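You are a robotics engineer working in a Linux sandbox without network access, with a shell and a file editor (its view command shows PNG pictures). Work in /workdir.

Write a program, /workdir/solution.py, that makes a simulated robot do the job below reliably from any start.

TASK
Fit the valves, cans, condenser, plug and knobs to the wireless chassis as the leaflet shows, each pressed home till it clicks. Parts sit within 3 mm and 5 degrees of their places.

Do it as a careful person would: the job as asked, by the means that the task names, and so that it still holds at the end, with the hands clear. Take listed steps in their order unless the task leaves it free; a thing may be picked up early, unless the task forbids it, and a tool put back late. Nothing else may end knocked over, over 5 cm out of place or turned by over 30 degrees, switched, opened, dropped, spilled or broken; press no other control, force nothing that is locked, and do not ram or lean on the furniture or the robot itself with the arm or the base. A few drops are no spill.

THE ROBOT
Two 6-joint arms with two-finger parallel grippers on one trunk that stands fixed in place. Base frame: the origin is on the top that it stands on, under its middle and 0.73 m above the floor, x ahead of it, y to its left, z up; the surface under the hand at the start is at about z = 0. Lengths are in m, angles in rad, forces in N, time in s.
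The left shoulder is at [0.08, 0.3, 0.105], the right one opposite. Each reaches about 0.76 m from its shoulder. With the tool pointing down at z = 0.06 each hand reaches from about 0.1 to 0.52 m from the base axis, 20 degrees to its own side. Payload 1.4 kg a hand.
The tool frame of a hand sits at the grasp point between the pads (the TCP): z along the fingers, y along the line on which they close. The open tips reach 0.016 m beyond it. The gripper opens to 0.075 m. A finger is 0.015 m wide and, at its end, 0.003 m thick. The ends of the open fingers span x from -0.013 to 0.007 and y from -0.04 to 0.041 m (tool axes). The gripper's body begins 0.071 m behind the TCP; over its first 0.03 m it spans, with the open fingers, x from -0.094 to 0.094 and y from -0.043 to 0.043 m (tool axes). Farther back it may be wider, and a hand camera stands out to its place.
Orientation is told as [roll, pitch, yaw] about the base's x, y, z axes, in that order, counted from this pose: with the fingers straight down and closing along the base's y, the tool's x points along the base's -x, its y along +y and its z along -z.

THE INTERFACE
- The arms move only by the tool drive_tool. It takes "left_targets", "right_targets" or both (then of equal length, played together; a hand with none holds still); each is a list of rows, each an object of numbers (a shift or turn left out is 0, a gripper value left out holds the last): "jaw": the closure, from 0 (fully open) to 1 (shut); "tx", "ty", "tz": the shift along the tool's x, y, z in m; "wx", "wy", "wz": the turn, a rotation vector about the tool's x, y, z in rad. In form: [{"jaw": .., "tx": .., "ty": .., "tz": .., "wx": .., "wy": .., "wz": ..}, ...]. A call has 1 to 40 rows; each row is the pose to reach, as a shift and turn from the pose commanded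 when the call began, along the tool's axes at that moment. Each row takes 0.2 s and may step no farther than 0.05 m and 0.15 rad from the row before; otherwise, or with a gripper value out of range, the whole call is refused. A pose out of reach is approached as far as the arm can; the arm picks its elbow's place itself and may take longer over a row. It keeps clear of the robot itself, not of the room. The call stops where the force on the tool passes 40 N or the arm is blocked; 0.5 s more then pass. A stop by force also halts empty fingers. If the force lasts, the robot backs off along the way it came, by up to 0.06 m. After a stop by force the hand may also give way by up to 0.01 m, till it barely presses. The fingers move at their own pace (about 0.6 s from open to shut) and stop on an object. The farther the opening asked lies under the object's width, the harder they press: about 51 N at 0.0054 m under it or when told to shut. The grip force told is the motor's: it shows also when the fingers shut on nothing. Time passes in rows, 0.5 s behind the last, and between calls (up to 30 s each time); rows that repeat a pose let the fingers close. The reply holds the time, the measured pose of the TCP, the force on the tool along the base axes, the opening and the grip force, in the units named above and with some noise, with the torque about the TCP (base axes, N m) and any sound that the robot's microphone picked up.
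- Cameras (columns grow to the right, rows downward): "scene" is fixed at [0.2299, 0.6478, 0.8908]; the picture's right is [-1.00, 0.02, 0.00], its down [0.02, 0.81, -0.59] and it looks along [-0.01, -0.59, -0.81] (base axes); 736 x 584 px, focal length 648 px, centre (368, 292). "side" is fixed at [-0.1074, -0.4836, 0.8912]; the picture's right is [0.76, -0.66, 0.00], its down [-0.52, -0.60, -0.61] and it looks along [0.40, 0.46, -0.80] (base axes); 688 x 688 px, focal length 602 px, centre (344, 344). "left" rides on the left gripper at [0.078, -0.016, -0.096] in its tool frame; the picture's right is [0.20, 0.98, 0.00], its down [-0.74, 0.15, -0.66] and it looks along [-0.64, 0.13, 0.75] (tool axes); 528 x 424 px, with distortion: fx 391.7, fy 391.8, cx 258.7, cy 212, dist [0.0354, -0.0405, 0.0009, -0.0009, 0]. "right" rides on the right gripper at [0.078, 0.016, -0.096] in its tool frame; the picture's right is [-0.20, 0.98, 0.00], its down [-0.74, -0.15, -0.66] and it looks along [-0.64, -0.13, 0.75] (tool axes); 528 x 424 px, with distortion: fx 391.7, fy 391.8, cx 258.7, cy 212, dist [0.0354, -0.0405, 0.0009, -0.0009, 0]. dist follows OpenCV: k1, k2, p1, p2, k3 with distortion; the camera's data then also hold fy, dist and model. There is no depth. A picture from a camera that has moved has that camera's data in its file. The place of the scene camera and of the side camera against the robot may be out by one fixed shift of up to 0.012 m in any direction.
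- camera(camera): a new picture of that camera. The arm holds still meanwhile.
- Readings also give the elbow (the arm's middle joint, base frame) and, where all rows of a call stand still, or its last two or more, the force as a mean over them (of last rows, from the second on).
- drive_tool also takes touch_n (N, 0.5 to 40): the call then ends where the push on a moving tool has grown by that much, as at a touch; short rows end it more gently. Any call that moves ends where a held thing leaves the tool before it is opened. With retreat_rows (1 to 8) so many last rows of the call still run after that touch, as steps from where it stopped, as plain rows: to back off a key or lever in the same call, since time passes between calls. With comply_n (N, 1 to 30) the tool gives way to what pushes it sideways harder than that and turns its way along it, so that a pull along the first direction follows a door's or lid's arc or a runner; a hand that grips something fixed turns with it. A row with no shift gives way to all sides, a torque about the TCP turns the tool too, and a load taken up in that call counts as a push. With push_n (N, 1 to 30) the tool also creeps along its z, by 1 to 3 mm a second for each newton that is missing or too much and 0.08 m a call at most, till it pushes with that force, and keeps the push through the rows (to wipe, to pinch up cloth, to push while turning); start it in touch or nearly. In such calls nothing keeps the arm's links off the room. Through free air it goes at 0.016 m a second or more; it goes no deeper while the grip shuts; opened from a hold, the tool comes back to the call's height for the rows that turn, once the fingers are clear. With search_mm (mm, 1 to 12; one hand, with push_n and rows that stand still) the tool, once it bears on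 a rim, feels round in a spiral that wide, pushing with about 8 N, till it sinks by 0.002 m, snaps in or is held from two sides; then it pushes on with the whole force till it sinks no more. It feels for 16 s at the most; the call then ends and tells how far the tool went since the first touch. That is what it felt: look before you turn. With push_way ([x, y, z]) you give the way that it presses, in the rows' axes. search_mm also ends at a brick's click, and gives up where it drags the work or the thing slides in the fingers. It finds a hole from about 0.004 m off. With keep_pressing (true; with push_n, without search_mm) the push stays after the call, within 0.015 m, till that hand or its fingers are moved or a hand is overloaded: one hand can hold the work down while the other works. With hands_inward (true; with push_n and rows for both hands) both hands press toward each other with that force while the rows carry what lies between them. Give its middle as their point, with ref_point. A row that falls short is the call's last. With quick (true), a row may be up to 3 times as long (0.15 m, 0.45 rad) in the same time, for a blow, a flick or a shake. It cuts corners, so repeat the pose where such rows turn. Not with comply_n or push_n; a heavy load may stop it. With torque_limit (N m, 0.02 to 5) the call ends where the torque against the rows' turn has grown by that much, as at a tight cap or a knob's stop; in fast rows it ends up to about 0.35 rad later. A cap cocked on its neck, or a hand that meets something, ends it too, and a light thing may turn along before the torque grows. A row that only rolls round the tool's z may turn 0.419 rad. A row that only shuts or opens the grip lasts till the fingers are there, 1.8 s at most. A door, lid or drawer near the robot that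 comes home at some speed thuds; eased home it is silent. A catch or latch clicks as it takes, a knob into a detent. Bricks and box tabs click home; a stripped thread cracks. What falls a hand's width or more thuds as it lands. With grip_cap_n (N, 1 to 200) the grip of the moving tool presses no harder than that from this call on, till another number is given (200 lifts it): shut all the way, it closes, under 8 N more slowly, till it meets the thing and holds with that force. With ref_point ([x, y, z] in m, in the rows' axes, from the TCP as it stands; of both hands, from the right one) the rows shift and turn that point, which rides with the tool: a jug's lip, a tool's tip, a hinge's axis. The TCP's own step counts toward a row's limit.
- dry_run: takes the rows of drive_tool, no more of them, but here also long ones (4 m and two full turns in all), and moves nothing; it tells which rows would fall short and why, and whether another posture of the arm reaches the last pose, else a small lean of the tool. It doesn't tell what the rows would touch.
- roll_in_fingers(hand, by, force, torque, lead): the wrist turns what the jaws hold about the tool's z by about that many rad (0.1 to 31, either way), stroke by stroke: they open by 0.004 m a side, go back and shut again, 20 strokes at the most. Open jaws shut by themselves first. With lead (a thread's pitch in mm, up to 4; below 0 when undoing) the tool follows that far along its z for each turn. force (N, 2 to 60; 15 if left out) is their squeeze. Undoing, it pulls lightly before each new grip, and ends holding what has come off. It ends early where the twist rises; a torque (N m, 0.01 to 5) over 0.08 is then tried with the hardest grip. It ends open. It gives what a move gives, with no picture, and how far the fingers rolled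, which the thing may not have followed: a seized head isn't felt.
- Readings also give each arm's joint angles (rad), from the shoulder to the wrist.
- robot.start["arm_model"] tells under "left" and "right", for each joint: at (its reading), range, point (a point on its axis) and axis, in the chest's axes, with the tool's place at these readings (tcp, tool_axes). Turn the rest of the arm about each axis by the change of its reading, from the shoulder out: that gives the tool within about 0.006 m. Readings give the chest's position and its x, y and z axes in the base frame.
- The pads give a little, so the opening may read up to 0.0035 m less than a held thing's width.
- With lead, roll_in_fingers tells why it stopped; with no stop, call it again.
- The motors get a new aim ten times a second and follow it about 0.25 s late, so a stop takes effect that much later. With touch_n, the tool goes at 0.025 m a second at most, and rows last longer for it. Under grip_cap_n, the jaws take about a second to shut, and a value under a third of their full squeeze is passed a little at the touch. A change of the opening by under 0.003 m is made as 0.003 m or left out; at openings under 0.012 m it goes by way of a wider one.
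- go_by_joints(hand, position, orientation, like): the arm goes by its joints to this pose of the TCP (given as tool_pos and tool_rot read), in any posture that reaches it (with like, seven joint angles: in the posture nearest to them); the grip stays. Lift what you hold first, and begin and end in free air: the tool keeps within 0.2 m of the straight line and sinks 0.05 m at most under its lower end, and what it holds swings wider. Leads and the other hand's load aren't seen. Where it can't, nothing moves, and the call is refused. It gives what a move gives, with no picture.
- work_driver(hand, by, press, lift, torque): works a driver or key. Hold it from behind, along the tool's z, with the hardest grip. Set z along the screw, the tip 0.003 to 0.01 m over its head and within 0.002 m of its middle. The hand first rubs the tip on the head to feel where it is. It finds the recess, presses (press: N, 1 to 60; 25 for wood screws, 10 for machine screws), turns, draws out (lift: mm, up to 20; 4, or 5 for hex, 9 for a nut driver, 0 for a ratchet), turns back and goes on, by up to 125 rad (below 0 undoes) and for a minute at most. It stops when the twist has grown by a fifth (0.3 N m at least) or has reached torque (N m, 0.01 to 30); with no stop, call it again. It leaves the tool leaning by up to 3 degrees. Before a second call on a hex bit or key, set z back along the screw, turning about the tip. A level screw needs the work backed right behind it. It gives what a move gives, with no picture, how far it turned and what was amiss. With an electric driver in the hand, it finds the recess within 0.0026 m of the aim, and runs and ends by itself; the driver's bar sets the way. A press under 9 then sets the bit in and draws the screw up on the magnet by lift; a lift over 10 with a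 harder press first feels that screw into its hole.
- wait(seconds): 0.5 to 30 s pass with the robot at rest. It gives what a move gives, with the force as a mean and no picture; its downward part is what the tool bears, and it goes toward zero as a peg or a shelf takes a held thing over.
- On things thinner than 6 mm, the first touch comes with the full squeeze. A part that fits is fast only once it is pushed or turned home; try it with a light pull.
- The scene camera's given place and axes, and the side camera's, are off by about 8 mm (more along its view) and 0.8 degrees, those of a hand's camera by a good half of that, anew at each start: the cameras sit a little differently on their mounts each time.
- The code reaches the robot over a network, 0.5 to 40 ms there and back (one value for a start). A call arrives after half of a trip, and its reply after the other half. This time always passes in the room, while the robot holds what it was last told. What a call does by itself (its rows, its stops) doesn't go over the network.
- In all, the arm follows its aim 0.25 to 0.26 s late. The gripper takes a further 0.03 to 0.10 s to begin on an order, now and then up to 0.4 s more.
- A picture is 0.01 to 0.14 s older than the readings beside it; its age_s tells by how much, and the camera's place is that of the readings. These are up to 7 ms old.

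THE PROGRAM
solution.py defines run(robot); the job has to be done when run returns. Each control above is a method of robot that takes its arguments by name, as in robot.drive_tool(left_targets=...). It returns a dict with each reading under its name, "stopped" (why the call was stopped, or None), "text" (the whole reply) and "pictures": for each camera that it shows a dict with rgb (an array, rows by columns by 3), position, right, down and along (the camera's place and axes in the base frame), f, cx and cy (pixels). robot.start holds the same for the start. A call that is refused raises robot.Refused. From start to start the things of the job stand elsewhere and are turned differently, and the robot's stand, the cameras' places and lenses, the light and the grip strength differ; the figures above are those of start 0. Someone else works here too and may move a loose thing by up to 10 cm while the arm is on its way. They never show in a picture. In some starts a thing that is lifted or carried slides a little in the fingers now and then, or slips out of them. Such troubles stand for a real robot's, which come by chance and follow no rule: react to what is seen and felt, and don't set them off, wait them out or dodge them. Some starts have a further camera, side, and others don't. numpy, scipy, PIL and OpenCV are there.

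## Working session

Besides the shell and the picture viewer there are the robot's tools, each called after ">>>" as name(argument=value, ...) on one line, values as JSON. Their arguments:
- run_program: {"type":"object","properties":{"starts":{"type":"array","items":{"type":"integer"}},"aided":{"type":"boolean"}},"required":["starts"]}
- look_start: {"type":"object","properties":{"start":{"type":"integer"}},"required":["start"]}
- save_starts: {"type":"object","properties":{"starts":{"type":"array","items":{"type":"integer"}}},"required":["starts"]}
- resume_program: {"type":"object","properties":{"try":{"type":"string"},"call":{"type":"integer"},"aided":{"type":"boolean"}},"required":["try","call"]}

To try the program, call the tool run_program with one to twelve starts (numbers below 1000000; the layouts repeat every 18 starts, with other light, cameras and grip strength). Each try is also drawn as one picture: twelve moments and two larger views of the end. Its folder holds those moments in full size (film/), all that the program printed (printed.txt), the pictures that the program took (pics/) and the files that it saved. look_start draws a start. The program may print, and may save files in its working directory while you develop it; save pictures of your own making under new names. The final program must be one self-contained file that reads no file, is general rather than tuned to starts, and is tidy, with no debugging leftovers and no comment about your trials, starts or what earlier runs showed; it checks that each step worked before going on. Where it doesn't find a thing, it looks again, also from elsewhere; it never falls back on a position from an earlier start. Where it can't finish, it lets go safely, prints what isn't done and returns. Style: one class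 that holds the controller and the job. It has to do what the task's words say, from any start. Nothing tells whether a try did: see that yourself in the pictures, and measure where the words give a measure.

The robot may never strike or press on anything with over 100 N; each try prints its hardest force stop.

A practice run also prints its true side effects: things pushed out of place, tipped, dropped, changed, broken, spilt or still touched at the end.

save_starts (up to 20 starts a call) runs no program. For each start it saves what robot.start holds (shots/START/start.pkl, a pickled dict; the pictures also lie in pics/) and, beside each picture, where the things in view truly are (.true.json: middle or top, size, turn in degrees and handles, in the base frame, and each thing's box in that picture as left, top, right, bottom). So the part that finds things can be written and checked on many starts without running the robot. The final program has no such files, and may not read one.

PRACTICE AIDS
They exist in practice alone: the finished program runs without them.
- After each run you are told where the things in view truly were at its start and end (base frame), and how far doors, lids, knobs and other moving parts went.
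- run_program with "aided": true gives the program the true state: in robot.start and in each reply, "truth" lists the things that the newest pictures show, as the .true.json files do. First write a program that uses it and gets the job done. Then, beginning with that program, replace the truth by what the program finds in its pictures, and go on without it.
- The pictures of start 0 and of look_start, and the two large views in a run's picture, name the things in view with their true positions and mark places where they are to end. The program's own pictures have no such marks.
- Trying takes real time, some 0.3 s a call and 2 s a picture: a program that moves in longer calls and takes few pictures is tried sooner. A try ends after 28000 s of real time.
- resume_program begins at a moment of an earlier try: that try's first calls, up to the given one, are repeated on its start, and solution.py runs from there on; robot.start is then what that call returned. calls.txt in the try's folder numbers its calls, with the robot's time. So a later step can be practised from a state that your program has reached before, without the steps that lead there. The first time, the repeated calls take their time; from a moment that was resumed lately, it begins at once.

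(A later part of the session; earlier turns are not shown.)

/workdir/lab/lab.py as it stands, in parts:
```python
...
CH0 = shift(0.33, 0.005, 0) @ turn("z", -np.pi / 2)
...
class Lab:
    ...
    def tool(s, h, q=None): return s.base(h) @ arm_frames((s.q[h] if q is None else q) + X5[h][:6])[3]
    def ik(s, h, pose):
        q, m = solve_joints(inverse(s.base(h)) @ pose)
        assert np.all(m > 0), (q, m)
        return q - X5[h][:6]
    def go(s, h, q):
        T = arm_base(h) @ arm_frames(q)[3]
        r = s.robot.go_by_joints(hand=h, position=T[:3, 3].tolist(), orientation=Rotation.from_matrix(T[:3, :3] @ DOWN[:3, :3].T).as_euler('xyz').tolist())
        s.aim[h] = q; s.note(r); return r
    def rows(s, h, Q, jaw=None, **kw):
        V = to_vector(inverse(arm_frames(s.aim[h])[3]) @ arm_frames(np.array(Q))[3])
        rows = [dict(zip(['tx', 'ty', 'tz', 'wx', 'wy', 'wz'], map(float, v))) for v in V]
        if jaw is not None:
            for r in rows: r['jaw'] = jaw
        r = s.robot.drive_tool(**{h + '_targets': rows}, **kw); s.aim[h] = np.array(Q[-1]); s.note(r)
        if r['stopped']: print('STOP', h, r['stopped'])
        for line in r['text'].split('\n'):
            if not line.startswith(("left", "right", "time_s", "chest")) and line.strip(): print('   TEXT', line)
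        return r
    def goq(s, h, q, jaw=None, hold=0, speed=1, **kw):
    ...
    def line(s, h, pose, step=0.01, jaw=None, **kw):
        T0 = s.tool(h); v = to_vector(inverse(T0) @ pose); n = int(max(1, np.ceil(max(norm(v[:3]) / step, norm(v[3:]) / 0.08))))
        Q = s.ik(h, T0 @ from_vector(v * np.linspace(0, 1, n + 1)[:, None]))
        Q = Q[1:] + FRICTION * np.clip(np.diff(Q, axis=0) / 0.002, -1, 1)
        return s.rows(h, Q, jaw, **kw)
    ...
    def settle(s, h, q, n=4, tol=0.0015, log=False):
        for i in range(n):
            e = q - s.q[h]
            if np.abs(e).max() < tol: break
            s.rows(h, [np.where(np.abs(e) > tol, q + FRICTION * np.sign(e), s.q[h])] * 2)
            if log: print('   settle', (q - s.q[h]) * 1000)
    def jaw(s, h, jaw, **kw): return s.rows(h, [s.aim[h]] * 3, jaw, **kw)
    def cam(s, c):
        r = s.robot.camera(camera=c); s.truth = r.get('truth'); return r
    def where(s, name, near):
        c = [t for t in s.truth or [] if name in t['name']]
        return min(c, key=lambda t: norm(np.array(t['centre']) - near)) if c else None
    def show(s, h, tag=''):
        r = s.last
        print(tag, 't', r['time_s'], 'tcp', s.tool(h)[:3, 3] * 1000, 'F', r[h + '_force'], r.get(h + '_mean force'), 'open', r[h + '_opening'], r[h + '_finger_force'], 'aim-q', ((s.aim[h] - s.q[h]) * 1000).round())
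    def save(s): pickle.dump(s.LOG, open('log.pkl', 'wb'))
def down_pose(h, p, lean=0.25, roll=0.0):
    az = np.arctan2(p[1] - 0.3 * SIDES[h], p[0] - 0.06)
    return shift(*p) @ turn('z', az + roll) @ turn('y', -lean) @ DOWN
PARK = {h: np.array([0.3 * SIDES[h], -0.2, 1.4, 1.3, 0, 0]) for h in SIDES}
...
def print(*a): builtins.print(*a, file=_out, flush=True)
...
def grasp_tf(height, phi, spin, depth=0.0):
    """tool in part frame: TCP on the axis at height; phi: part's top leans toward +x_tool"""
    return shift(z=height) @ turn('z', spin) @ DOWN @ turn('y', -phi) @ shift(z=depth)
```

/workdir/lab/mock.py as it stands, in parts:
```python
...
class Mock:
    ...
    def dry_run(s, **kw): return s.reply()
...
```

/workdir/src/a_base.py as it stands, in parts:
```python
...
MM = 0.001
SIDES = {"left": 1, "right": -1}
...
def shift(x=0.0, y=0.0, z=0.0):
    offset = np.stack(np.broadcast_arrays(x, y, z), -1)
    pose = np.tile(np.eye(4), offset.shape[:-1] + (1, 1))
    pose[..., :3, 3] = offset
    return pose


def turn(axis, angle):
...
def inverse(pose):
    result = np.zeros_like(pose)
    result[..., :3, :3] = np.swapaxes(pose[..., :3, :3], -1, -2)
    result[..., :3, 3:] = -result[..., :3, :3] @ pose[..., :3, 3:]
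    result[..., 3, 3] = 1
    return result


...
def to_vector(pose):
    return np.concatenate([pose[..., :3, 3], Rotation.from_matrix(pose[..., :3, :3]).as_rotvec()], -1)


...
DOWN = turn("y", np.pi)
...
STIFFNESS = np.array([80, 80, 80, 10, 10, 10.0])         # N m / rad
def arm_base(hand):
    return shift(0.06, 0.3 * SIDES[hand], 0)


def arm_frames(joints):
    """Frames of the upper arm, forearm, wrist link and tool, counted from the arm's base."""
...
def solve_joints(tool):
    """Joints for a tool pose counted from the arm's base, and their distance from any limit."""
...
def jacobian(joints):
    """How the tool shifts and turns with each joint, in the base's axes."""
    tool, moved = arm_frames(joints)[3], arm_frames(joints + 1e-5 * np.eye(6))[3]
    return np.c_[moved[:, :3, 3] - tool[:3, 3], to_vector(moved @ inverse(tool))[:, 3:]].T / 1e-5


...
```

View /workdir/tmp/m.png

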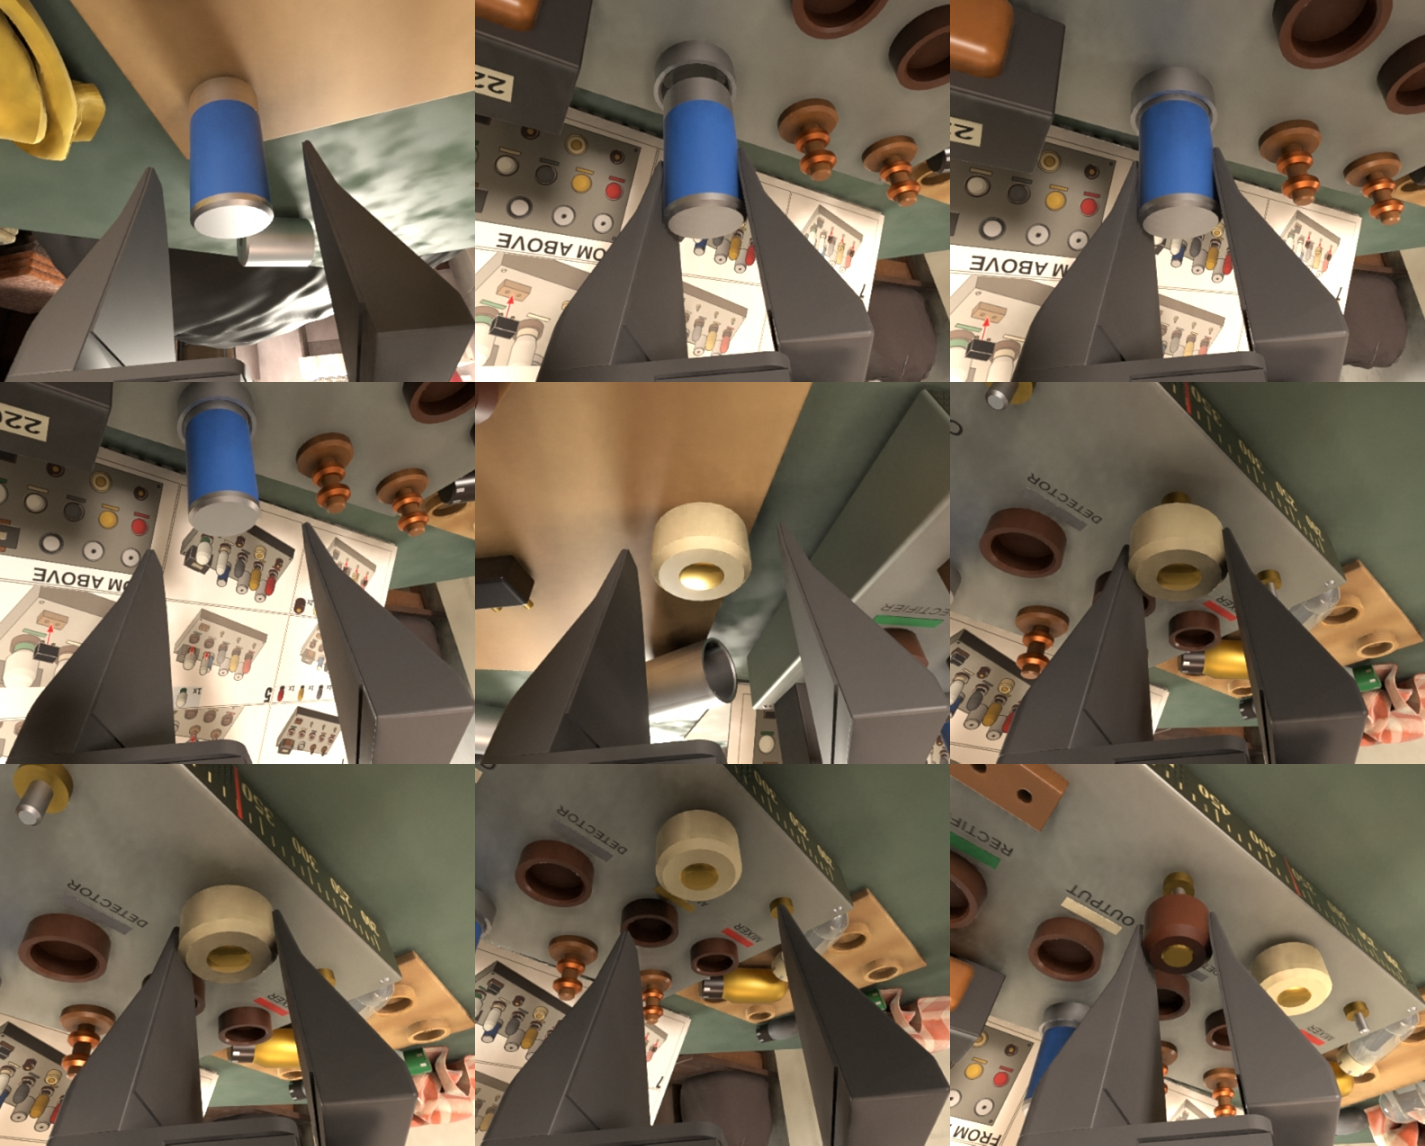

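```bash
cd /workdir && cat >> lab/lab.py <<'E'
def press(S, h, forces, name=None, stop=True):
    for f in forces:
        tau = jacobian(S.q[h]).T @ [0, 0, -f, 0, 0, 0]
        r = S.rows(h, [S.q[h] + tau / STIFFNESS] * 3); S.show(h, 'press %d' % f)
        new = {k: v for k, v in r.items() if not k.startswith(('left', 'right', 'chest', 'time', 'text', 'truth', 'pictures')) and v}
        if new: print('   NEW', new)
        if r['stopped'] or (stop and 'click' in r['text']): break
    return r
def relax(S, h):
    a, q = S.aim[h], S.q[h]
    S.rows(h, [a + (q - a) * k / 4 for k in range(1, 5)]); S.show(h, 'relaxed')
def descend(S, h, T, depth, step=0.002):
    Q = S.ik(h, shift(z=-np.linspace(0, depth, int(abs(depth) / step) + 1)) @ T)
    return S.rows(h, Q[1:] + S.fr[h] * np.clip(np.diff(Q, axis=0) / 0.002, -1, 1))
E
cat > lab/t3.py <<'E'
def fit(S, name, start, L, grip_h, seat, enter, offs, phi=0.26):
    h = 'right'
    az = np.arctan2(start[1] + 0.3, start[0] - 0.06)
    P = shift(*start); G = grasp_tf(grip_h, phi, az)
    S.goq(h, S.ik(h, shift(z=0.06) @ P @ G), jaw=0.2); S.line(h, P @ G); S.settle(h, S.ik(h, P @ G))
    S.jaw(h, 1.0)
    S.line(h, shift(z=0.14 - grip_h - start[2]) @ P @ G)
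    goal = shift(*(CH0 @ shift(*(MM * np.array(seat))))[:3, 3]); az2 = np.arctan2(goal[1, 3] + 0.3, goal[0, 3] - 0.06); G2 = grasp_tf(grip_h, phi, az2)
    above = shift(0, 0, MM * (enter - seat[2] + 4)) @ goal @ G2
    S.goq(h, S.ik(h, shift(z=0.025) @ above @ turn('y', -0.1))); S.line(h, above); S.settle(h, S.ik(h, above)); S.cam(h); t = S.where(name, S.tool(h)[:3, 3]); print(t, 'goal', goal[:3, 3]); S.show(h, 'above')
    centre = S.tool(h)[:2, 3] + np.clip(goal[:2, 3] - t['centre'][:2], -0.004, 0.004); above[:2, 3] = centre
    for off in offs:
        T = shift(*(MM * np.array(off)), 0) @ above
        S.line(h, T); S.settle(h, S.ik(h, T), 2); a = (S.tool(h)[:3, 3] - above[:3, 3]) * 1000
        descend(S, h, T, 0.01); b = (S.tool(h)[:3, 3] - above[:3, 3]) * 1000
        descend(S, h, shift(z=-0.01) @ T, 0.016); c = (S.tool(h)[:3, 3] - above[:3, 3]) * 1000
        print('OFF', off, a.round(1), b.round(1), c.round(1), S.last[h + '_force'])
        if off != offs[-1]: relax(S, h); descend(S, h, S.tool(h), S.tool(h)[2, 3] - above[2, 3])
    r = press(S, h, [8, 14, 20, 26, 32, 37])
    S.cam(h); print(S.where(name, S.tool(h)[:3, 3]))
    if r['stopped']: S.rows(h, [S.aim[h]] * 2); S.show(h, 'after stop'); S.go(h, S.q[h])
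    else: relax(S, h)
    S.jaw(h, 0.2); S.show(h, 'opened')
    S.line(h, shift(z=0.045) @ S.tool(h) @ turn('y', -0.1)); S.show(h, 'up')
    S.cam(h); print(S.where(name, goal[:3, 3]))
def run(robot):
    S = Lab(robot)
    try:
        for h in SIDES: S.go(h, S.ik(h, down_pose(h, [0.33, 0.3 * SIDES[h], 0.22], 0.4))); S.goq(h, PARK[h])
        offs = [(2, 0), (-2, 0), (0, 2), (0, -2), (3, 0), (0, -3), (-4, 0), (0, 4), (0, 0)]
        fit(S, 'condenser', [0.415, -0.337, 0.01], 0.06, 0.048, (25, 63, 40), 51, offs, phi=0.33)
        fit(S, 'brown knob', [0.243, -0.27, 0.01], 0.02, 0.018, (40, -64, 46), 58, offs, phi=0.15)
    finally: S.save()
E
cat src/a_base.py lab/lab.py lab/t3.py > solution.py; python3 lab/mock.py 2>&1 | tail -5
```

```text
    r = s.robot.drive_tool(**{h + '_targets': rows}, **kw); s.aim[h] = np.array(Q[-1]); s.note(r)
  File "/workdir/lab/mock.py", line 23, in drive_tool
    assert np.linalg.norm(np.diff(V[:, :3], axis=0), axis=1).max() <= 0.05
           ^^^^^^^^^^^^^^^^^^^^^^^^^^^^^^^^^^^^^^^^^^^^^^^^^^^^^^^^^^^^^^^
AssertionError
```

```bash
cd /workdir && python3 - <<'E'
s=open('lab/lab.py').read()
s=s.replace("r = S.rows(h, [S.q[h] + tau / STIFFNESS] * 3);","a, b = S.aim[h], S.q[h] + tau / STIFFNESS\n        r = S.rows(h, [a + (b - a) * k for k in (0.34, 0.67, 1, 1)]);")
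open('lab/lab.py','w').write(s)
E
cat src/a_base.py lab/lab.py lab/t3.py | sed 's/\[8, 14, 20, 26, 32, 37\]/[2]/' > solution.py; python3 lab/mock.py 2>&1 | tail -5; cat src/a_base.py lab/lab.py lab/t3.py > solution.py
```

```text
ok 168 calls
```

>>> run_program(starts=[0], aided=true)

```text
start 0: the program crashed; ended at 139 s after 114 calls; force stops 0; side effects: ra knob2 is still touched; picture: runs/011_start0/film.png
truly, at the start (base frame, m): wireless chassis middle [0.33, 0.005, 0.04], turned -90.0 degrees; red valve middle [0.143, 0.346, 0.016], turned 139.0 degrees; gold valve middle [0.366, 0.211, 0.027], turned 35.0 degrees; grey valve middle [0.429, 0.383, 0.015], turned 86.0 degrees; slim glass valve middle [0.286, 0.193, 0.024], turned 128.0 degrees; fat glass valve middle [0.327, 0.369, 0.02], turned 83.0 degrees; screening can middle [0.413, -0.188, 0.029], turned 137.0 degrees; screening can middle [0.563, -0.345, 0.019], turned 152.0 degrees; blue condenser middle [0.415, -0.337, 0.04], turned -90.0 degrees; brown knob middle [0.263, -0.352, 0.02], turned 45.0 degrees; cream knob middle [0.303, -0.2, 0.02], turned -92.0 degrees; brown knob middle [0.243, -0.27, 0.02], turned -9.0 degrees; black voltage plug middle [0.342, -0.284, 0.017], turned -73.0 degrees; valve board middle [0.34, 0.27, 0.01], turned -90.0 degrees; knob board middle [0.34, -0.275, 0.011], turned -90.0 degrees; checked cloth middle [0.33, 0.477, 0.022], its own corners [[0.297, 0.388, 0.001], [0.413, 0.452, 0.001], [0.427, 0.48, 0.001], [0.192, 0.529, 0.001]], 28% lying open
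truly, at the end (base frame, m): wireless chassis middle [0.33, 0.005, 0.04], turned -90.0 degrees; red valve middle [0.143, 0.346, 0.016], turned 139.0 degrees; gold valve middle [0.366, 0.211, 0.027], turned 35.0 degrees; grey valve middle [0.429, 0.383, 0.015], turned 86.0 degrees; slim glass valve middle [0.286, 0.193, 0.024], turned 128.0 degrees; fat glass valve middle [0.327, 0.369, 0.02], turned 83.0 degrees; screening can middle [0.409, -0.191, 0.029], turned -139.0 degrees; screening can middle [0.563, -0.345, 0.019], turned 152.0 degrees; blue condenser middle [0.441, -0.045, 0.015], turned 177.0 degrees; brown knob middle [0.263, -0.352, 0.02], turned 45.0 degrees; brown knob middle [0.273, -0.041, 0.071], turned 34.0 degrees; black voltage plug middle [0.342, -0.284, 0.017], turned -73.0 degrees; knob board middle [0.34, -0.275, 0.011], turned -90.0 degrees; checked cloth middle [0.33, 0.477, 0.022], its own corners [[0.297, 0.388, 0.001], [0.413, 0.452, 0.001], [0.427, 0.48, 0.001], [0.192, 0.529, 0.001]], 28% lying open; valve board middle [0.34, 0.27, 0.01], turned -90.0 degrees; wireless leaflet middle [0.583, 0.061, 0.133], turned -94.0 degrees
Traceback (most recent call last):
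  File "solution.py", line 442, in run
    fit(S, 'brown knob', [0.243, -0.27, 0.01], 0.02, 0.018, (40, -64, 46), 58, offs, phi=0.15)
    ~~~^^^^^^^^^^^^^^^^^^^^^^^^^^^^^^^^^^^^^^^^^^^^^^^^^^^^^^^^^^^^^^^^^^^^^^^^^^^^^^^^^^^^^^^
  File "solution.py", line 428, in fit
    if off != offs[-1]: relax(S, h); descend(S, h, S.tool(h), S.tool(h)[2, 3] - above[2, 3])
                                     ~~~~~~~^^^^^^^^^^^^^^^^^^^^^^^^^^^^^^^^^^^^^^^^^^^^^^^^
  File "solution.py", line 410, in descend
    return S.rows(h, Q[1:] + S.fr[h] * np.clip(np.diff(Q, axis=0) / 0.002, -1, 1))
           ~~~~~~^^^^^^^^^^^^^^^^^^^^^^^^^^^^^^^^^^^^^^^^^^^^^^^^^^^^^^^^^^^^^^^^^
  File "solution.py", line 340, in rows
    r = s.robot.drive_tool(**{h + '_targets': rows}, **kw); s.aim[h] = np.array(Q[-1]); s.note(r)
Refused: the rows must be a list of 1 to 40 entries
```

```bash
cd /workdir && cat runs/011_start0/out.txt | grep -v settled | cut -c1-220
```

```text
{'name': 'blue condenser', 'centre': [0.391, -0.019, 0.084], 'size': [0.03, 0.03, 0.06], 'yaw': -43.0, 'tilt': 1, 'foot_top_z': [0.054, 0.114]} goal [ 0.393 -0.02   0.04 ]
above t 23.0 tcp [392.0745 -20.4255 101.2597] F [-2.4, -2.2, -2.4] None open 0.0288 50.6 aim-q [ -0.  -0. -26.   0. -10.  -0.]
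OFF (2, 0) [ 1.8 -0.7  0.6] [ -0.6   0.5 -14.2] [ -0.4   0.2 -16. ] [0.9, 0.8, 8.3]
relaxed t 30.5 tcp [393.8522 -21.4451  88.4066] F [1.2, 1.2, 2.7] None open 0.0288 50.8 aim-q [ 1.  2.  2. -2. -1.  0.]
OFF (-2, 0) [-4.7 -0.7 -3.5] [-4.7 -1.8 -4.6] [-5.5 -2.4 -5.4] [1.1, 2.0, 12.8]
relaxed t 39.9 tcp [388.7231 -23.7176  99.0925] F [1.4, 1.0, 2.1] None open 0.0288 51.0 aim-q [ 0.  1.  4. -3. -0.  0.]
OFF (0, 2) [2.3 4.1 4.4] [ -0.7   1.6 -10.7] [ -1.    1.6 -15.6] [3.5, 2.0, 9.2]
relaxed t 48.1 tcp [393.1113 -19.9289  88.0795] F [0.1, -0.6, 3.0] None open 0.0288 51.2 aim-q [ 0.  1.  1. -1. -0.  0.]
OFF (0, -2) [-1.1 -2.  -0.8] [-1.  -2.1 -4.2] [-1.8 -2.4 -5.3] [-0.2, 0.4, 14.0]
relaxed t 57.5 tcp [391.9856 -23.3549  99.0684] F [0.9, 0.4, 0.8] None open 0.0288 50.2 aim-q [-1.  2.  3. -2.  1. -1.]
OFF (3, 0) [ 2.  -1.9 -0.2] [  0.6   0.9 -13.3] [  0.2   0.8 -15.7] [2.3, 2.4, 8.8]
relaxed t 65.7 tcp [393.942  -20.1583  88.4387] F [1.8, 2.0, 3.0] None open 0.0288 50.9 aim-q [ 0.  2.  2. -1. -3. -2.]
OFF (0, -3) [-2.3 -4.1 -2.1] [-2.4 -4.3 -4.4] [-3.1 -4.9 -5.5] [1.7, 1.2, 12.1]
relaxed t 75.3 tcp [390.5665 -26.1581  98.7559] F [1.3, 1.1, 1.1] None open 0.0288 51.3 aim-q [-1.  3.  1. -2.  0. -1.]
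OFF (-4, 0) [-6.  -2.1 -1.9] [-7.3 -2.5 -4.7] [-7.9 -2.7 -5.8] [1.1, -0.7, 12.6]
relaxed t 83.7 tcp [386.3431 -24.4625  98.7307] F [2.6, 2.0, 2.4] None open 0.0288 51.0 aim-q [ 1.  3.  2. -3.  0.  0.]
OFF (0, 4) [-0.2  3.3  0.8] [ -1.3   2.7 -14.3] [ -1.4   2.4 -16. ] [3.4, 2.0, 9.5]
relaxed t 92.3 tcp [392.8435 -19.1563  88.1188] F [-1.2, -0.6, 0.8] None open 0.0288 51.1 aim-q [-0.  2.  1. -1.  2. -0.]
OFF (0, 0) [-2.  -1.3 -0.6] [-3.7 -1.2 -5. ] [-4.5 -2.  -5.9] [1.7, 1.5, 13.4]
press 8 t 101.8 tcp [389.0193 -23.5282  97.2591] F [0.7, -0.2, 7.3] None open 0.0288 51.1 aim-q [-1. 43. 30. 40. -1. -1.]
press 14 t 103.1 tcp [388.0328 -23.8563  95.9995] F [-0.2, -0.1, 12.8] None open 0.0288 51.5 aim-q [-1. 72. 49. 73. -2. -2.]
press 20 t 104.4 tcp [386.6418 -24.4928  94.5997] F [-0.9, -0.1, 18.5] None open 0.0288 51.0 aim-q [ -1. 100.  76.  96.  -3.  -2.]
press 26 t 105.8 tcp [384.6814 -24.9712  90.43  ] F [-1.5, 0.0, 22.7] None open 0.0288 50.7 aim-q [ -2. 129.  90. 127.  -5.  -2.]
press 32 t 107.1 tcp [384.3147 -24.9265  86.3381] F [1.5, 0.3, 29.6] None open 0.0288 51.0 aim-q [ -1. 155. 116. 149.  -6.  -2.]
STOP right stopped in row 4 (right hand): the arm was blocked; the commanded pose is now the measured one
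   TEXT stops so far: 1
   TEXT stopped in row 4 (right hand): the arm was blocked; the commanded pose is now the measured one
press 37 t 108.6 tcp [389.2549 -22.5573  97.1144] F [0.7, 0.4, 4.1] None open 0.0288 51.0 aim-q [  2. 206. 151. 168.  -2.  -2.]
   NEW {'stopped': 'stopped in row 4 (right hand): the arm was blocked; the commanded pose is now the measured one', 'stops so far': 1, 'stopped in row 4 (right hand)': 'the arm was blocked; the commanded pose is now the
{'name': 'blue condenser', 'centre': [0.39, -0.023, 0.082], 'size': [0.03, 0.03, 0.06], 'yaw': -44.0, 'tilt': 1, 'foot_top_z': [0.051, 0.112]}
   TEXT stops so far: 1
after stop t 109.5 tcp [389.4539 -22.4477  97.6909] F [0.2, -0.3, 4.5] [0.26, 0.39, 3.94] open 0.0288 51.4 aim-q [  2. 207. 151. 169.  -1.  -4.]
   TEXT stops so far: 1
opened t 111.6 tcp [389.7479 -22.7375  98.3829] F [1.8, 2.4, 0.8] [1.2, 1.14, 0.64] open 0.0598 0.1 aim-q [ 0.  1.  1. -1.  2.  0.]
   TEXT stops so far: 1
up t 113.1 tcp [388.4331 -24.2074 139.2244] F [0.9, 0.3, -2.4] None open 0.0598 0.1 aim-q [ -0. -20. -23.  18.  -3.   0.]
{'name': 'blue condenser', 'centre': [0.441, -0.045, 0.015], 'size': [0.03, 0.03, 0.06], 'yaw': 177.0, 'tilt': 90, 'foot_top_z': [-0.006, 0.036]}
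   TEXT stops so far: 1
   TEXT stops so far: 1
   TEXT stops so far: 1
   TEXT stops so far: 1
   TEXT stops so far: 1
   TEXT stops so far: 1
   TEXT stops so far: 1
   TEXT stops so far: 1
   TEXT stops so far: 1
   TEXT stops so far: 1
   TEXT stops so far: 1
   TEXT stops so far: 1
   TEXT stops so far: 1
   TEXT stops so far: 1
{'name': 'brown knob', 'centre': [0.266, -0.041, 0.074], 'size': [0.027, 0.027, 0.02], 'yaw': 34.0, 'tilt': 2, 'foot_top_z': [0.063, 0.084]} goal [ 0.266 -0.035  0.046]
above t 131.8 tcp [268.4199 -36.6393  83.8797] F [0.3, -1.3, 1.6] None open 0.0255 50.8 aim-q [  0.  39.  34. -17.  49.  19.]
   TEXT stops so far: 1
   TEXT stops so far: 1
   TEXT stops so far: 1
   TEXT stops so far: 1
   TEXT stops so far: 1
OFF (2, 0) [ 4.8 -1.2  5.1] [ 4.9 -2.8 -0.6] [ 4.6 -3.1 -1.5] [0.2, 1.4, 14.9]
   TEXT stops so far: 1
relaxed t 139.3 tcp [276.0054 -37.3182  81.8482] F [1.0, 1.5, -0.9] None open 0.0255 50.3 aim-q [-2.  6.  5. -4. 23.  2.]
```

```bash
cd /workdir && sed -i 's/"time_s", "chest")) and/"time_s", "chest", "stops so far")) and/' lab/lab.py && python3 - <<'E'
import pickle,sys; sys.path.insert(0,'src')
from a_base import *
np.set_printoptions(precision=3,suppress=True,linewidth=200)
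L=pickle.load(open('runs/011_start0/log.pkl','rb'))
h='right'
for k,(aim,q,r) in enumerate(L):
    if r['time_s']>106 and r['time_s']<132: print(k,r['time_s'],aim[h],((aim[h]-q[h])*1000).round(),r[h+'_force'],[l for l in r['text'].split('\n') if not l.startswith(('left_','right_','time','chest','stops so','right joints'))])
E
tail -32 runs/011_start0/calls.txt | cut -c1-150 | head -8
```

```text
84 107.1 [ 0.715  0.602  1.523  1.077  0.006 -0.002] [ -1. 155. 116. 149.  -6.  -2.] [1.5, 0.3, 29.6] []
85 108.6 [ 0.716  0.636  1.543  1.09   0.005 -0.002] [  2. 206. 151. 168.  -2.  -2.] [0.7, 0.4, 4.1] ['stopped in row 4 (right hand): the arm was blocked; the commanded pose is now the measured one']
86 109.5 [ 0.716  0.636  1.543  1.09   0.005 -0.002] [  2. 207. 151. 169.  -1.  -4.] [0.2, -0.3, 4.5] []
87 110.2 [0.714 0.429 1.392 0.921 0.006 0.002] [ 1.  1.  1. -1.  2.  1.] [0.3, 0.5, 0.4] []
88 111.6 [0.714 0.429 1.392 0.921 0.006 0.002] [ 0.  1.  1. -1.  2.  0.] [1.8, 2.4, 0.8] []
89 113.1 [ 0.713  0.322  1.343  0.964 -0.     0.001] [ -0. -20. -23.  18.  -3.   0.] [0.9, 0.3, -2.4] []
90 115.5 [ 0.167 -0.336  2.219  1.067  0.01  -0.012] [ -8. -13.  11.  12.   7.  -6.] [3.2, 1.6, 1.0] []
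91 117.4 [ 0.167 -0.269  2.444  0.787  0.017 -0.012] [ -5.  11.   9. -20.  11.  -6.] [-0.5, 1.1, 1.6] []
92 118.3 [ 0.167 -0.307  2.404  0.807  0.022 -0.018] [ -6. -17. -15.  10.  14. -13.] [0.2, 0.4, -3.2] []
93 119.0 [ 0.165 -0.267  2.448  0.82   0.008 -0.02 ] [ -7.  24.  26.  23.  -1. -12.] [-0.3, 1.0, 2.0] ["right hand out of reach, approached as far as the arm can: row 1 (row 1: the arm would meet the robot's body; short by 0.01 m and 0.035 rad)"]
94 119.8 [ 0.172 -0.264  2.452  0.826  0.009 -0.008] [ 0. 27. 30. 28. -0.  2.] [0.4, 1.4, 0.8] ["right hand out of reach, approached as far as the arm can: row 1 (row 1: the arm would meet the robot's body; short by 0.004 m and 0.017 rad)"]
95 120.7 [ 0.171 -0.26   2.456  0.831  0.009 -0.01 ] [-0. 29. 34. 33.  0. -0.] [0.1, 1.3, 1.6] []
96 122.0 [ 0.171 -0.26   2.456  0.831  0.009 -0.01 ] [ 3. 29. 34. 33. -3.  5.] [-0.7, 1.2, 3.6] []
97 124.7 [ 0.164 -0.313  1.993  1.291  0.009 -0.014] [ 5. 44. -8. 49. -2.  3.] [-3.6, 1.0, -4.1] []
98 126.8 [0.931 0.156 1.701 0.984 0.009 0.005] [  4.  41. -13. -13.  26.  12.] [-2.3, -2.8, -3.1] []
99 128.1 [0.935 0.273 1.662 1.028 0.028 0.016] [  2.  51. -15.  24.  44.  20.] [-2.3, -4.9, -3.2] []
100 129.0 [0.932 0.285 1.677 1.037 0.025 0.016] [ 0. 48.  7. 18. 41. 17.] [-1.4, -2.3, 0.0] []
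101 129.9 [0.932 0.287 1.707 0.985 0.041 0.019] [  1.  44.  32. -14.  49.  18.] [1.2, 0.2, 2.3] []
102 130.9 [0.931 0.287 1.675 1.025 0.042 0.021] [-0. 38.  4.  9. 49. 19.] [-4.0, -5.2, -1.5] []
103 131.8 [0.932 0.287 1.707 0.995 0.042 0.022] [  0.  39.  34. -17.  49.  19.] [0.3, -1.3, 1.6] []
82 103.1 s drive_tool
83 104.4 s drive_tool
84 105.8 s drive_tool
85 107.1 s drive_tool
86 108.6 s drive_tool
87 108.6 s camera
88 109.5 s drive_tool
89 110.2 s go_by_joints
```

```bash
cd /workdir
cat > lab/t4.py <<'E'
def creep(S, h, T, depth, step=0.0025):
    """closed loop descent"""
    n = int(round(depth / step))
    for k in range(1, n + 1):
        q = S.ik(h, shift(z=-step * k) @ T); e = q - S.q[h]
        S.rows(h, [q + S.fr[h] * np.clip(e / 0.003, -1, 1)] * 2)
        d = (S.tool(h)[:3, 3] - T[:3, 3]) * 1000; print('   creep', k * step * 1000, d.round(1), S.last[h + '_force'])
        if -d[2] < k * step * 1000 - 6: break
def fit(S, name, start, L, grip_h, seat, enter, phi=0.26, mode='joint'):
    h = 'right'
    az = np.arctan2(start[1] + 0.3, start[0] - 0.06)
    P = shift(*start); G = grasp_tf(grip_h, phi, az)
    S.goq(h, S.ik(h, shift(z=0.06) @ P @ G), jaw=0.2); S.line(h, P @ G); S.settle(h, S.ik(h, P @ G))
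    S.jaw(h, 1.0)
    S.line(h, shift(z=0.14 - grip_h - start[2]) @ P @ G); S.go(h, S.q[h])
    goal = shift(*(CH0 @ shift(*(MM * np.array(seat))))[:3, 3]); az2 = np.arctan2(goal[1, 3] + 0.3, goal[0, 3] - 0.06); G2 = grasp_tf(grip_h, phi, az2)
    above = shift(0, 0, MM * (enter - seat[2] + 7)) @ goal @ G2
    S.goq(h, S.ik(h, shift(z=0.025) @ above @ turn('y', -0.1))); S.line(h, above); S.settle(h, S.ik(h, above)); S.cam(h); t = S.where(name, S.tool(h)[:3, 3]); print(t, 'goal', goal[:3, 3]); S.show(h, 'above')
    centre = S.tool(h)[:2, 3] + np.clip(goal[:2, 3] - t['centre'][:2], -0.004, 0.004); above[:2, 3] = centre
    creep(S, h, above, 0.035)
    if mode == 'joint': r = press(S, h, [8, 12, 16, 19, 22, 25, 28, 31, 34])
    else:
        way = (S.tool(h)[:3, :3].T @ [0, 0, -1]).tolist()
        for f in (10, 20, 30):
            r = S.rows(h, [S.aim[h]] * 15, push_n=f, push_way=way); S.show(h, 'push %d' % f)
            if 'click' in r['text']: break
    S.cam(h); print(S.where(name, S.tool(h)[:3, 3]))
    if not r['stopped'] and mode == 'joint': relax(S, h)
    S.go(h, S.ik(h, shift(z=0.0 if mode == 'joint' else 0.004) @ S.tool(h))); S.show(h, 'sync')
    S.jaw(h, 0.2); S.show(h, 'opened')
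    S.line(h, shift(z=0.045) @ S.tool(h) @ turn('y', -0.1)); S.show(h, 'up')
    S.cam(h); print(S.where(name, goal[:3, 3]))
def dry(S, h, poses):
    V = to_vector(inverse(arm_base(h) @ arm_frames(S.aim[h])[3]) @ np.array(poses))
    r = S.robot.dry_run(**{h + '_targets': [dict(zip(['tx', 'ty', 'tz', 'wx', 'wy', 'wz'], map(float, v))) for v in V]})
    return r
def run(robot):
    S = Lab(robot)
    try:
        for h in SIDES: S.go(h, S.ik(h, down_pose(h, [0.33, 0.3 * SIDES[h], 0.22], 0.4))); S.goq(h, PARK[h])
        fit(S, 'condenser', [0.415, -0.337, 0.01], 0.06, 0.048, (25, 63, 40), 51, phi=0.33)
        fit(S, 'brown knob', [0.263, -0.352, 0.01], 0.02, 0.018, (40, -64, 46), 58, phi=0.1)
        fit(S, 'cream knob', [0.303, -0.2, 0.01], 0.02, 0.018, (-35, -64, 46), 58, phi=0.2, mode='push')
        S.goq('right', PARK['right'])
        # hand-over probing (nominal frames)
        def nominal(h, T):
            q, m = solve_joints(inverse(arm_base(h)) @ T); assert m > 0, (q, m); return q
        A = shift(0.36, 0.0, 0.27) @ turn('z', -np.pi / 4) @ turn('y', -np.pi / 2 + 0.2) @ DOWN
        B = shift(0.36, 0.0, 0.27) @ turn('z', np.pi / 4) @ turn('y', -np.pi / 2 + 0.2) @ DOWN
        S.goq('left', nominal('left', A), jaw=0.55); S.goq('right', nominal('right', B @ shift(z=-0.13)), jaw=0.55)
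        for roll in (0, 1.57, -1.57):
            r = dry(S, 'right', [B @ shift(z=z) @ turn('z', roll) for z in np.arange(-0.13, 0.0, 0.005)]); print(roll, {k: v for k, v in r.items() if k != 'truth'})
        S.cam('right'); S.cam('scene')
    finally: S.save()
E
cat src/a_base.py lab/lab.py lab/t4.py | sed 's/\[8, 12, 16, 19, 22, 25, 28, 31, 34\]/[2]/; s/above, 0.035/above, 0.005/' > solution.py; python3 lab/mock.py 2>&1 | tail -5; cat src/a_base.py lab/lab.py lab/t4.py > solution.py
```

```text
ok 88 calls
```

>>> run_program(starts=[0], aided=true)

```text
start 0: the program ran to its end; ended at 152 s after 131 calls; force stops 0; side effects: none; picture: runs/012_start0/film.png
truly, at the start (base frame, m): wireless chassis middle [0.33, 0.005, 0.04], turned -90.0 degrees; red valve middle [0.143, 0.346, 0.016], turned 139.0 degrees; gold valve middle [0.366, 0.211, 0.027], turned 35.0 degrees; grey valve middle [0.429, 0.383, 0.015], turned 86.0 degrees; slim glass valve middle [0.286, 0.193, 0.024], turned 128.0 degrees; fat glass valve middle [0.327, 0.369, 0.02], turned 83.0 degrees; screening can middle [0.413, -0.188, 0.029], turned 137.0 degrees; screening can middle [0.563, -0.345, 0.019], turned 152.0 degrees; blue condenser middle [0.415, -0.337, 0.04], turned -90.0 degrees; brown knob middle [0.263, -0.352, 0.02], turned 45.0 degrees; cream knob middle [0.303, -0.2, 0.02], turned -92.0 degrees; brown knob middle [0.243, -0.27, 0.02], turned -9.0 degrees; black voltage plug middle [0.342, -0.284, 0.017], turned -73.0 degrees; valve board middle [0.34, 0.27, 0.01], turned -90.0 degrees; knob board middle [0.34, -0.275, 0.011], turned -90.0 degrees; checked cloth middle [0.33, 0.477, 0.022], its own corners [[0.297, 0.388, 0.001], [0.413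, 0.452, 0.001], [0.427, 0.48, 0.001], [0.192, 0.529, 0.001]], 28% lying open
truly, at the end (base frame, m): wireless chassis middle [0.33, 0.005, 0.04], turned -90.0 degrees; red valve middle [0.143, 0.346, 0.016], turned 139.0 degrees; gold valve middle [0.366, 0.211, 0.027], turned 35.0 degrees; grey valve middle [0.429, 0.383, 0.015], turned 86.0 degrees; slim glass valve middle [0.286, 0.193, 0.024], turned 128.0 degrees; fat glass valve middle [0.327, 0.369, 0.02], turned 83.0 degrees; screening can middle [0.409, -0.191, 0.029], turned -137.0 degrees; screening can middle [0.563, -0.345, 0.019], turned 152.0 degrees; blue condenser middle [0.393, -0.02, 0.07], turned -44.0 degrees; brown knob middle [0.266, -0.035, 0.056], turned 111.0 degrees; cream knob middle [0.266, 0.04, 0.056], turned -55.0 degrees; brown knob middle [0.243, -0.27, 0.02], turned -9.0 degrees; black voltage plug middle [0.342, -0.284, 0.017], turned -73.0 degrees; wireless leaflet middle [0.583, 0.061, 0.133], turned -94.0 degrees; knob board middle [0.34, -0.275, 0.011], turned -90.0 degrees; valve board middle [0.34, 0.27, 0.01], turned -90.0 degrees
```

```bash
cd /workdir && cat runs/012_start0/out.txt | grep -v settled | cut -c1-900
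```

```text
{'name': 'blue condenser', 'centre': [0.392, -0.021, 0.085], 'size': [0.03, 0.03, 0.06], 'yaw': -43.0, 'tilt': 1, 'foot_top_z': [0.055, 0.115]} goal [ 0.393 -0.02   0.04 ]
above t 23.8 tcp [391.5481 -21.7194 102.0375] F [-0.5, 0.1, -2.1] None open 0.0288 50.6 aim-q [  1.  -1. -25.  -1.  -0.  -6.]
   creep 2.5 [-1.4 -1.3 -7.8] [4.5, 4.1, 1.2]
   creep 5.0 [ 0.4  0.7 -7.2] [1.7, 1.5, -1.4]
   creep 7.5 [  0.2  -0.5 -13.1] [5.1, 4.7, 2.0]
   creep 10.0 [ -0.   -0.4 -12.8] [-0.4, -0.3, -2.6]
   creep 12.5 [ -0.3  -0.7 -17.4] [4.7, 3.6, 0.9]
   creep 15.0 [ -0.7  -0.3 -17.7] [-3.8, -3.7, -3.8]
   creep 17.5 [ -0.1  -0.6 -17.6] [-0.3, -0.3, -0.7]
   creep 20.0 [ -0.6   0.3 -18.8] [3.2, 3.4, 7.1]
   creep 22.5 [ -0.2  -0.  -19.2] [1.7, 2.3, 8.0]
   creep 25.0 [ -0.1  -0.2 -19.3] [2.6, 3.1, 9.3]
   creep 27.5 [ -0.8   0.5 -19.5] [2.2, 1.8, 10.6]
press 8 t 35.2 tcp [391.4323 -20.7679  85.7913] F [0.8, 1.5, 8.9] None open 0.0288 51.0 aim-q [ 0. 42. 28. 40. -1.  0.]
press 12 t 36.6 tcp [390.7344 -21.1797  85.0241] F [0.4, -0.7, 11.0] None open 0.0288 50.6 aim-q [ 0. 63. 42. 59. -3. -0.]
press 16 t 37.9 tcp [389.7424 -21.1057  84.3751] F [0.5, 1.1, 16.8] None open 0.0288 51.4 aim-q [-1. 81. 62. 74. -4.  0.]
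   TEXT heard: snap
press 19 t 39.2 tcp [389.155  -21.4276  82.5088] F [-2.3, -2.3, 16.9] None open 0.0288 50.6 aim-q [-0. 98. 65. 94. -4. -1.]
   NEW {'heard': 'snap'}
press 22 t 40.5 tcp [388.0618 -22.6566  80.2172] F [1.1, -0.8, 22.3] None open 0.0288 51.4 aim-q [  0. 112.  78. 101.  -4.  -2.]
press 25 t 41.8 tcp [387.5731 -22.6796  79.0619] F [-0.5, 0.2, 24.0] None open 0.0288 51.8 aim-q [ -1. 127.  92. 110.  -5.  -1.]
press 28 t 43.1 tcp [387.2938 -23.1149  75.0635] F [1.9, 1.1, 27.3] None open 0.0288 51.3 aim-q [  1. 138.  99. 126.  -7.  -2.]
press 31 t 44.4 tcp [387.0077 -22.7366  74.1829] F [2.5, 1.7, 31.0] None open 0.0288 50.7 aim-q [ -1. 158. 114. 130.  -7.  -1.]
press 34 t 45.8 tcp [387.2012 -23.3313  73.5146] F [-0.5, -1.4, 32.7] None open 0.0288 50.8 aim-q [  1. 174. 124. 140.  -8.  -2.]
{'name': 'blue condenser', 'centre': [0.393, -0.02, 0.07], 'size': [0.03, 0.03, 0.06], 'yaw': -44.0, 'tilt': 0, 'foot_top_z': [0.04, 0.1]}
relaxed t 47.1 tcp [392.2253 -20.8492  85.5766] F [0.1, 0.5, 5.5] None open 0.0288 52.2 aim-q [ 2. 18. 16.  4.  5. -2.]
sync t 47.8 tcp [392.1271 -20.7465  86.3491] F [0.7, 0.9, 0.8] None open 0.0288 51.4 aim-q [-1.  2. -0.  0.  1. -1.]
opened t 49.1 tcp [392.1286 -20.6482  86.3484] F [1.3, 0.5, 0.8] [0.39, 0.33, 0.46] open 0.0598 0.2 aim-q [-1.  2.  0.  0.  1. -1.]
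up t 50.6 tcp [392.005  -21.1363 127.1136] F [-0.5, -0.6, -2.6] None open 0.0598 0.0 aim-q [ -1. -29. -10.  12.  -0.   0.]
{'name': 'blue condenser', 'centre': [0.393, -0.02, 0.07], 'size': [0.03, 0.03, 0.06], 'yaw': -44.0, 'tilt': 0, 'foot_top_z': [0.04, 0.1]}
{'name': 'brown knob', 'centre': [0.267, -0.035, 0.075], 'size': [0.027, 0.027, 0.02], 'yaw': 111.0, 'tilt': 0, 'foot_top_z': [0.065, 0.085]} goal [ 0.266 -0.035  0.046]
above t 71.9 tcp [266.5165 -36.0002  82.2367] F [0.8, 1.4, -1.3] None open 0.0259 50.8 aim-q [  2. -18.  -1.   1.  -0.   0.]
   creep 2.5 [-0.5  0.3 -2.9] [3.6, 3.8, 2.6]
   creep 5.0 [ 0.6 -1.7 -7. ] [2.6, 4.4, 1.2]
   creep 7.5 [-0.8  0.7 -8.7] [2.9, 2.0, 1.0]
   creep 10.0 [  1.   -1.  -10.4] [2.1, 3.7, 1.5]
   creep 12.5 [ -1.3   0.6 -12.7] [0.9, -0.4, 1.6]
   creep 15.0 [  0.5  -1.  -15.2] [-1.3, 0.9, 1.6]
   creep 17.5 [ -1.3   0.3 -18.5] [0.8, -0.8, 1.1]
   creep 20.0 [  0.6  -0.9 -18.9] [1.8, 2.9, 5.1]
   creep 22.5 [ -1.5   0.7 -19.3] [3.3, 2.5, 8.1]
   creep 25.0 [  0.3  -0.9 -19.3] [1.3, 2.1, 8.8]
   creep 27.5 [ -1.3   0.5 -19.5] [2.6, 2.4, 11.0]
press 8 t 83.2 tcp [264.1467 -35.8361  63.4415] F [1.1, 0.2, 9.3] None open 0.0259 51.1 aim-q [ 0. 33. 22. -5. -2. -0.]
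press 12 t 84.6 tcp [264.2491 -35.8381  62.9428] F [0.3, -0.8, 10.9] None open 0.0259 50.2 aim-q [ 0. 48. 35. -6. -3. -1.]
press 16 t 85.9 tcp [263.7688 -35.7534  62.3623] F [1.2, -0.5, 16.2] None open 0.0259 50.9 aim-q [ -1.  63.  48. -11.  -4.  -1.]
press 19 t 87.2 tcp [263.9654 -35.9496  61.9915] F [1.7, 1.8, 18.2] None open 0.0259 50.9 aim-q [  1.  74.  58. -14.  -5.  -0.]
   TEXT heard: snap
press 22 t 88.5 tcp [263.9732 -36.1578  60.7936] F [-0.2, 0.1, 20.8] None open 0.0258 50.9 aim-q [  0.  88.  62. -12.  -5.  -2.]
   NEW {'heard': 'snap'}
press 25 t 89.8 tcp [263.7863 -36.1683  60.0174] F [-0.3, -1.0, 24.1] None open 0.0258 50.7 aim-q [ -0.  98.  74. -18.  -6.  -1.]
press 28 t 91.1 tcp [262.3286 -37.2982  57.7106] F [0.7, 1.7, 26.4] None open 0.0258 51.1 aim-q [ -2. 110.  77. -21.  -6.  -3.]
press 31 t 92.4 tcp [261.8569 -37.7192  55.1992] F [0.5, 1.3, 29.1] None open 0.0258 50.9 aim-q [ -0. 117.  89. -29.  -9.  -0.]
press 34 t 93.8 tcp [261.4754 -37.5314  54.7187] F [-0.3, -0.9, 32.9] None open 0.0258 50.6 aim-q [ -1. 133. 100. -40.  -8.  -3.]
{'name': 'brown knob', 'centre': [0.266, -0.035, 0.056], 'size': [0.027, 0.027, 0.02], 'yaw': 111.0, 'tilt': 0, 'foot_top_z': [0.046, 0.066]}
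relaxed t 95.1 tcp [264.5503 -35.6409  62.4455] F [0.0, -1.3, 4.9] None open 0.0258 50.8 aim-q [ 4. 15. 14. -5.  1.  2.]
sync t 95.8 tcp [265.0415 -35.7326  62.9376] F [1.3, -0.1, -0.4] None open 0.0258 51.1 aim-q [ 0.  0.  1. -1.  2. -1.]
opened t 97.5 tcp [265.0398 -35.8314  62.9383] F [0.3, 0.3, 0.4] [0.76, -0.09, 0.09] open 0.0598 0.1 aim-q [ 1.  1.  1. -1.  2. -0.]
up t 99.0 tcp [264.131  -36.7438 105.4915] F [-0.9, -0.3, -3.9] None open 0.0598 0.0 aim-q [ -2. -22. -18.  17.  -2.  -1.]
{'name': 'brown knob', 'centre': [0.266, -0.035, 0.056], 'size': [0.027, 0.027, 0.02], 'yaw': 111.0, 'tilt': 0, 'foot_top_z': [0.046, 0.066]}
{'name': 'cream knob', 'centre': [0.266, 0.039, 0.073], 'size': [0.038, 0.038, 0.02], 'yaw': -55.0, 'tilt': 0, 'foot_top_z': [0.063, 0.083]} goal [0.266 0.04  0.046]
above t 118.0 tcp [265.4869  38.6512  80.9764] F [-0.6, -0.6, -3.2] None open 0.0368 50.9 aim-q [  3. -19. -22.   3.  -2.   1.]
   creep 2.5 [-0.7 -1.2 -7.1] [3.0, 2.6, 1.4]
   creep 5.0 [ 0.8 -0.2 -5.6] [-1.2, -3.8, -3.5]
   creep 7.5 [-0.7 -0.1 -9.1] [2.7, 3.8, 1.3]
   creep 10.0 [  0.5  -0.6 -12.9] [2.7, 3.5, 2.5]
   creep 12.5 [ -0.5   0.1 -12.9] [0.5, 0.4, -1.5]
   creep 15.0 [  0.6  -0.9 -17.2] [2.6, 2.4, 1.1]
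   creep 17.5 [ -0.6  -0.1 -17.7] [-3.0, -5.5, -1.7]
   creep 20.0 [  0.3  -0.6 -18.9] [0.4, 2.3, 7.1]
   creep 22.5 [ -0.8   0.1 -19.1] [0.5, 1.4, 6.4]
   creep 25.0 [  0.7  -0.8 -19.2] [1.6, 1.9, 7.7]
   creep 27.5 [ -0.9   0.4 -19.5] [2.3, 3.2, 11.0]
push 10 t 131.5 tcp [264.418   40.1418  63.4047] F [3.1, 2.9, 11.4] [2.51, 2.63, 11.38] open 0.0368 50.6 aim-q [  5.  29.  36. -34.  -1.   4.]
   TEXT heard: snap
push 20 t 135.1 tcp [264.2455  39.9264  60.8777] F [0.5, -1.9, 19.0] [1.02, 0.25, 17.74] open 0.0369 50.4 aim-q [  5.  53. -11.  14.  -1.   4.]
push 30 t 138.6 tcp [263.2295  39.2609  55.0091] F [-2.0, -4.6, 29.1] [-0.97, -3.2, 26.71] open 0.0367 51.1 aim-q [  3.  66. -54.  56.   0.   2.]
{'name': 'cream knob', 'centre': [0.266, 0.04, 0.056], 'size': [0.038, 0.038, 0.02], 'yaw': -55.0, 'tilt': 1, 'foot_top_z': [0.046, 0.066]}
sync t 139.4 tcp [265.0248  39.6708  62.7343] F [-0.9, -0.2, 0.1] None open 0.0367 51.5 aim-q [ 3. 11. -2.  6.  0.  2.]
opened t 140.7 tcp [265.1134  39.5784  63.0365] F [-0.3, -0.4, 0.7] [-0.21, -0.49, 0.66] open 0.0597 0.0 aim-q [ 4. 12. -2.  5. -1.  3.]
up t 142.2 tcp [265.45    38.1156 104.6383] F [0.1, -0.2, -2.4] None open 0.0597 0.0 aim-q [  1. -23. -17.  17.  -2.   1.]
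{'name': 'cream knob', 'centre': [0.266, 0.04, 0.056], 'size': [0.038, 0.038, 0.02], 'yaw': -55.0, 'tilt': 0, 'foot_top_z': [0.046, 0.066]}
0 {'stopped': None, 'text': 'every row is in reach', 'every row is in reach': '', 'pictures': {}}
1.57 {'stopped': None, 'text': 'every row is in reach', 'every row is in reach': '', 'pictures': {}}
-1.57 {'stopped': None, 'text': 'every row is in reach', 'every row is in reach': '', 'pictures': {}}
```

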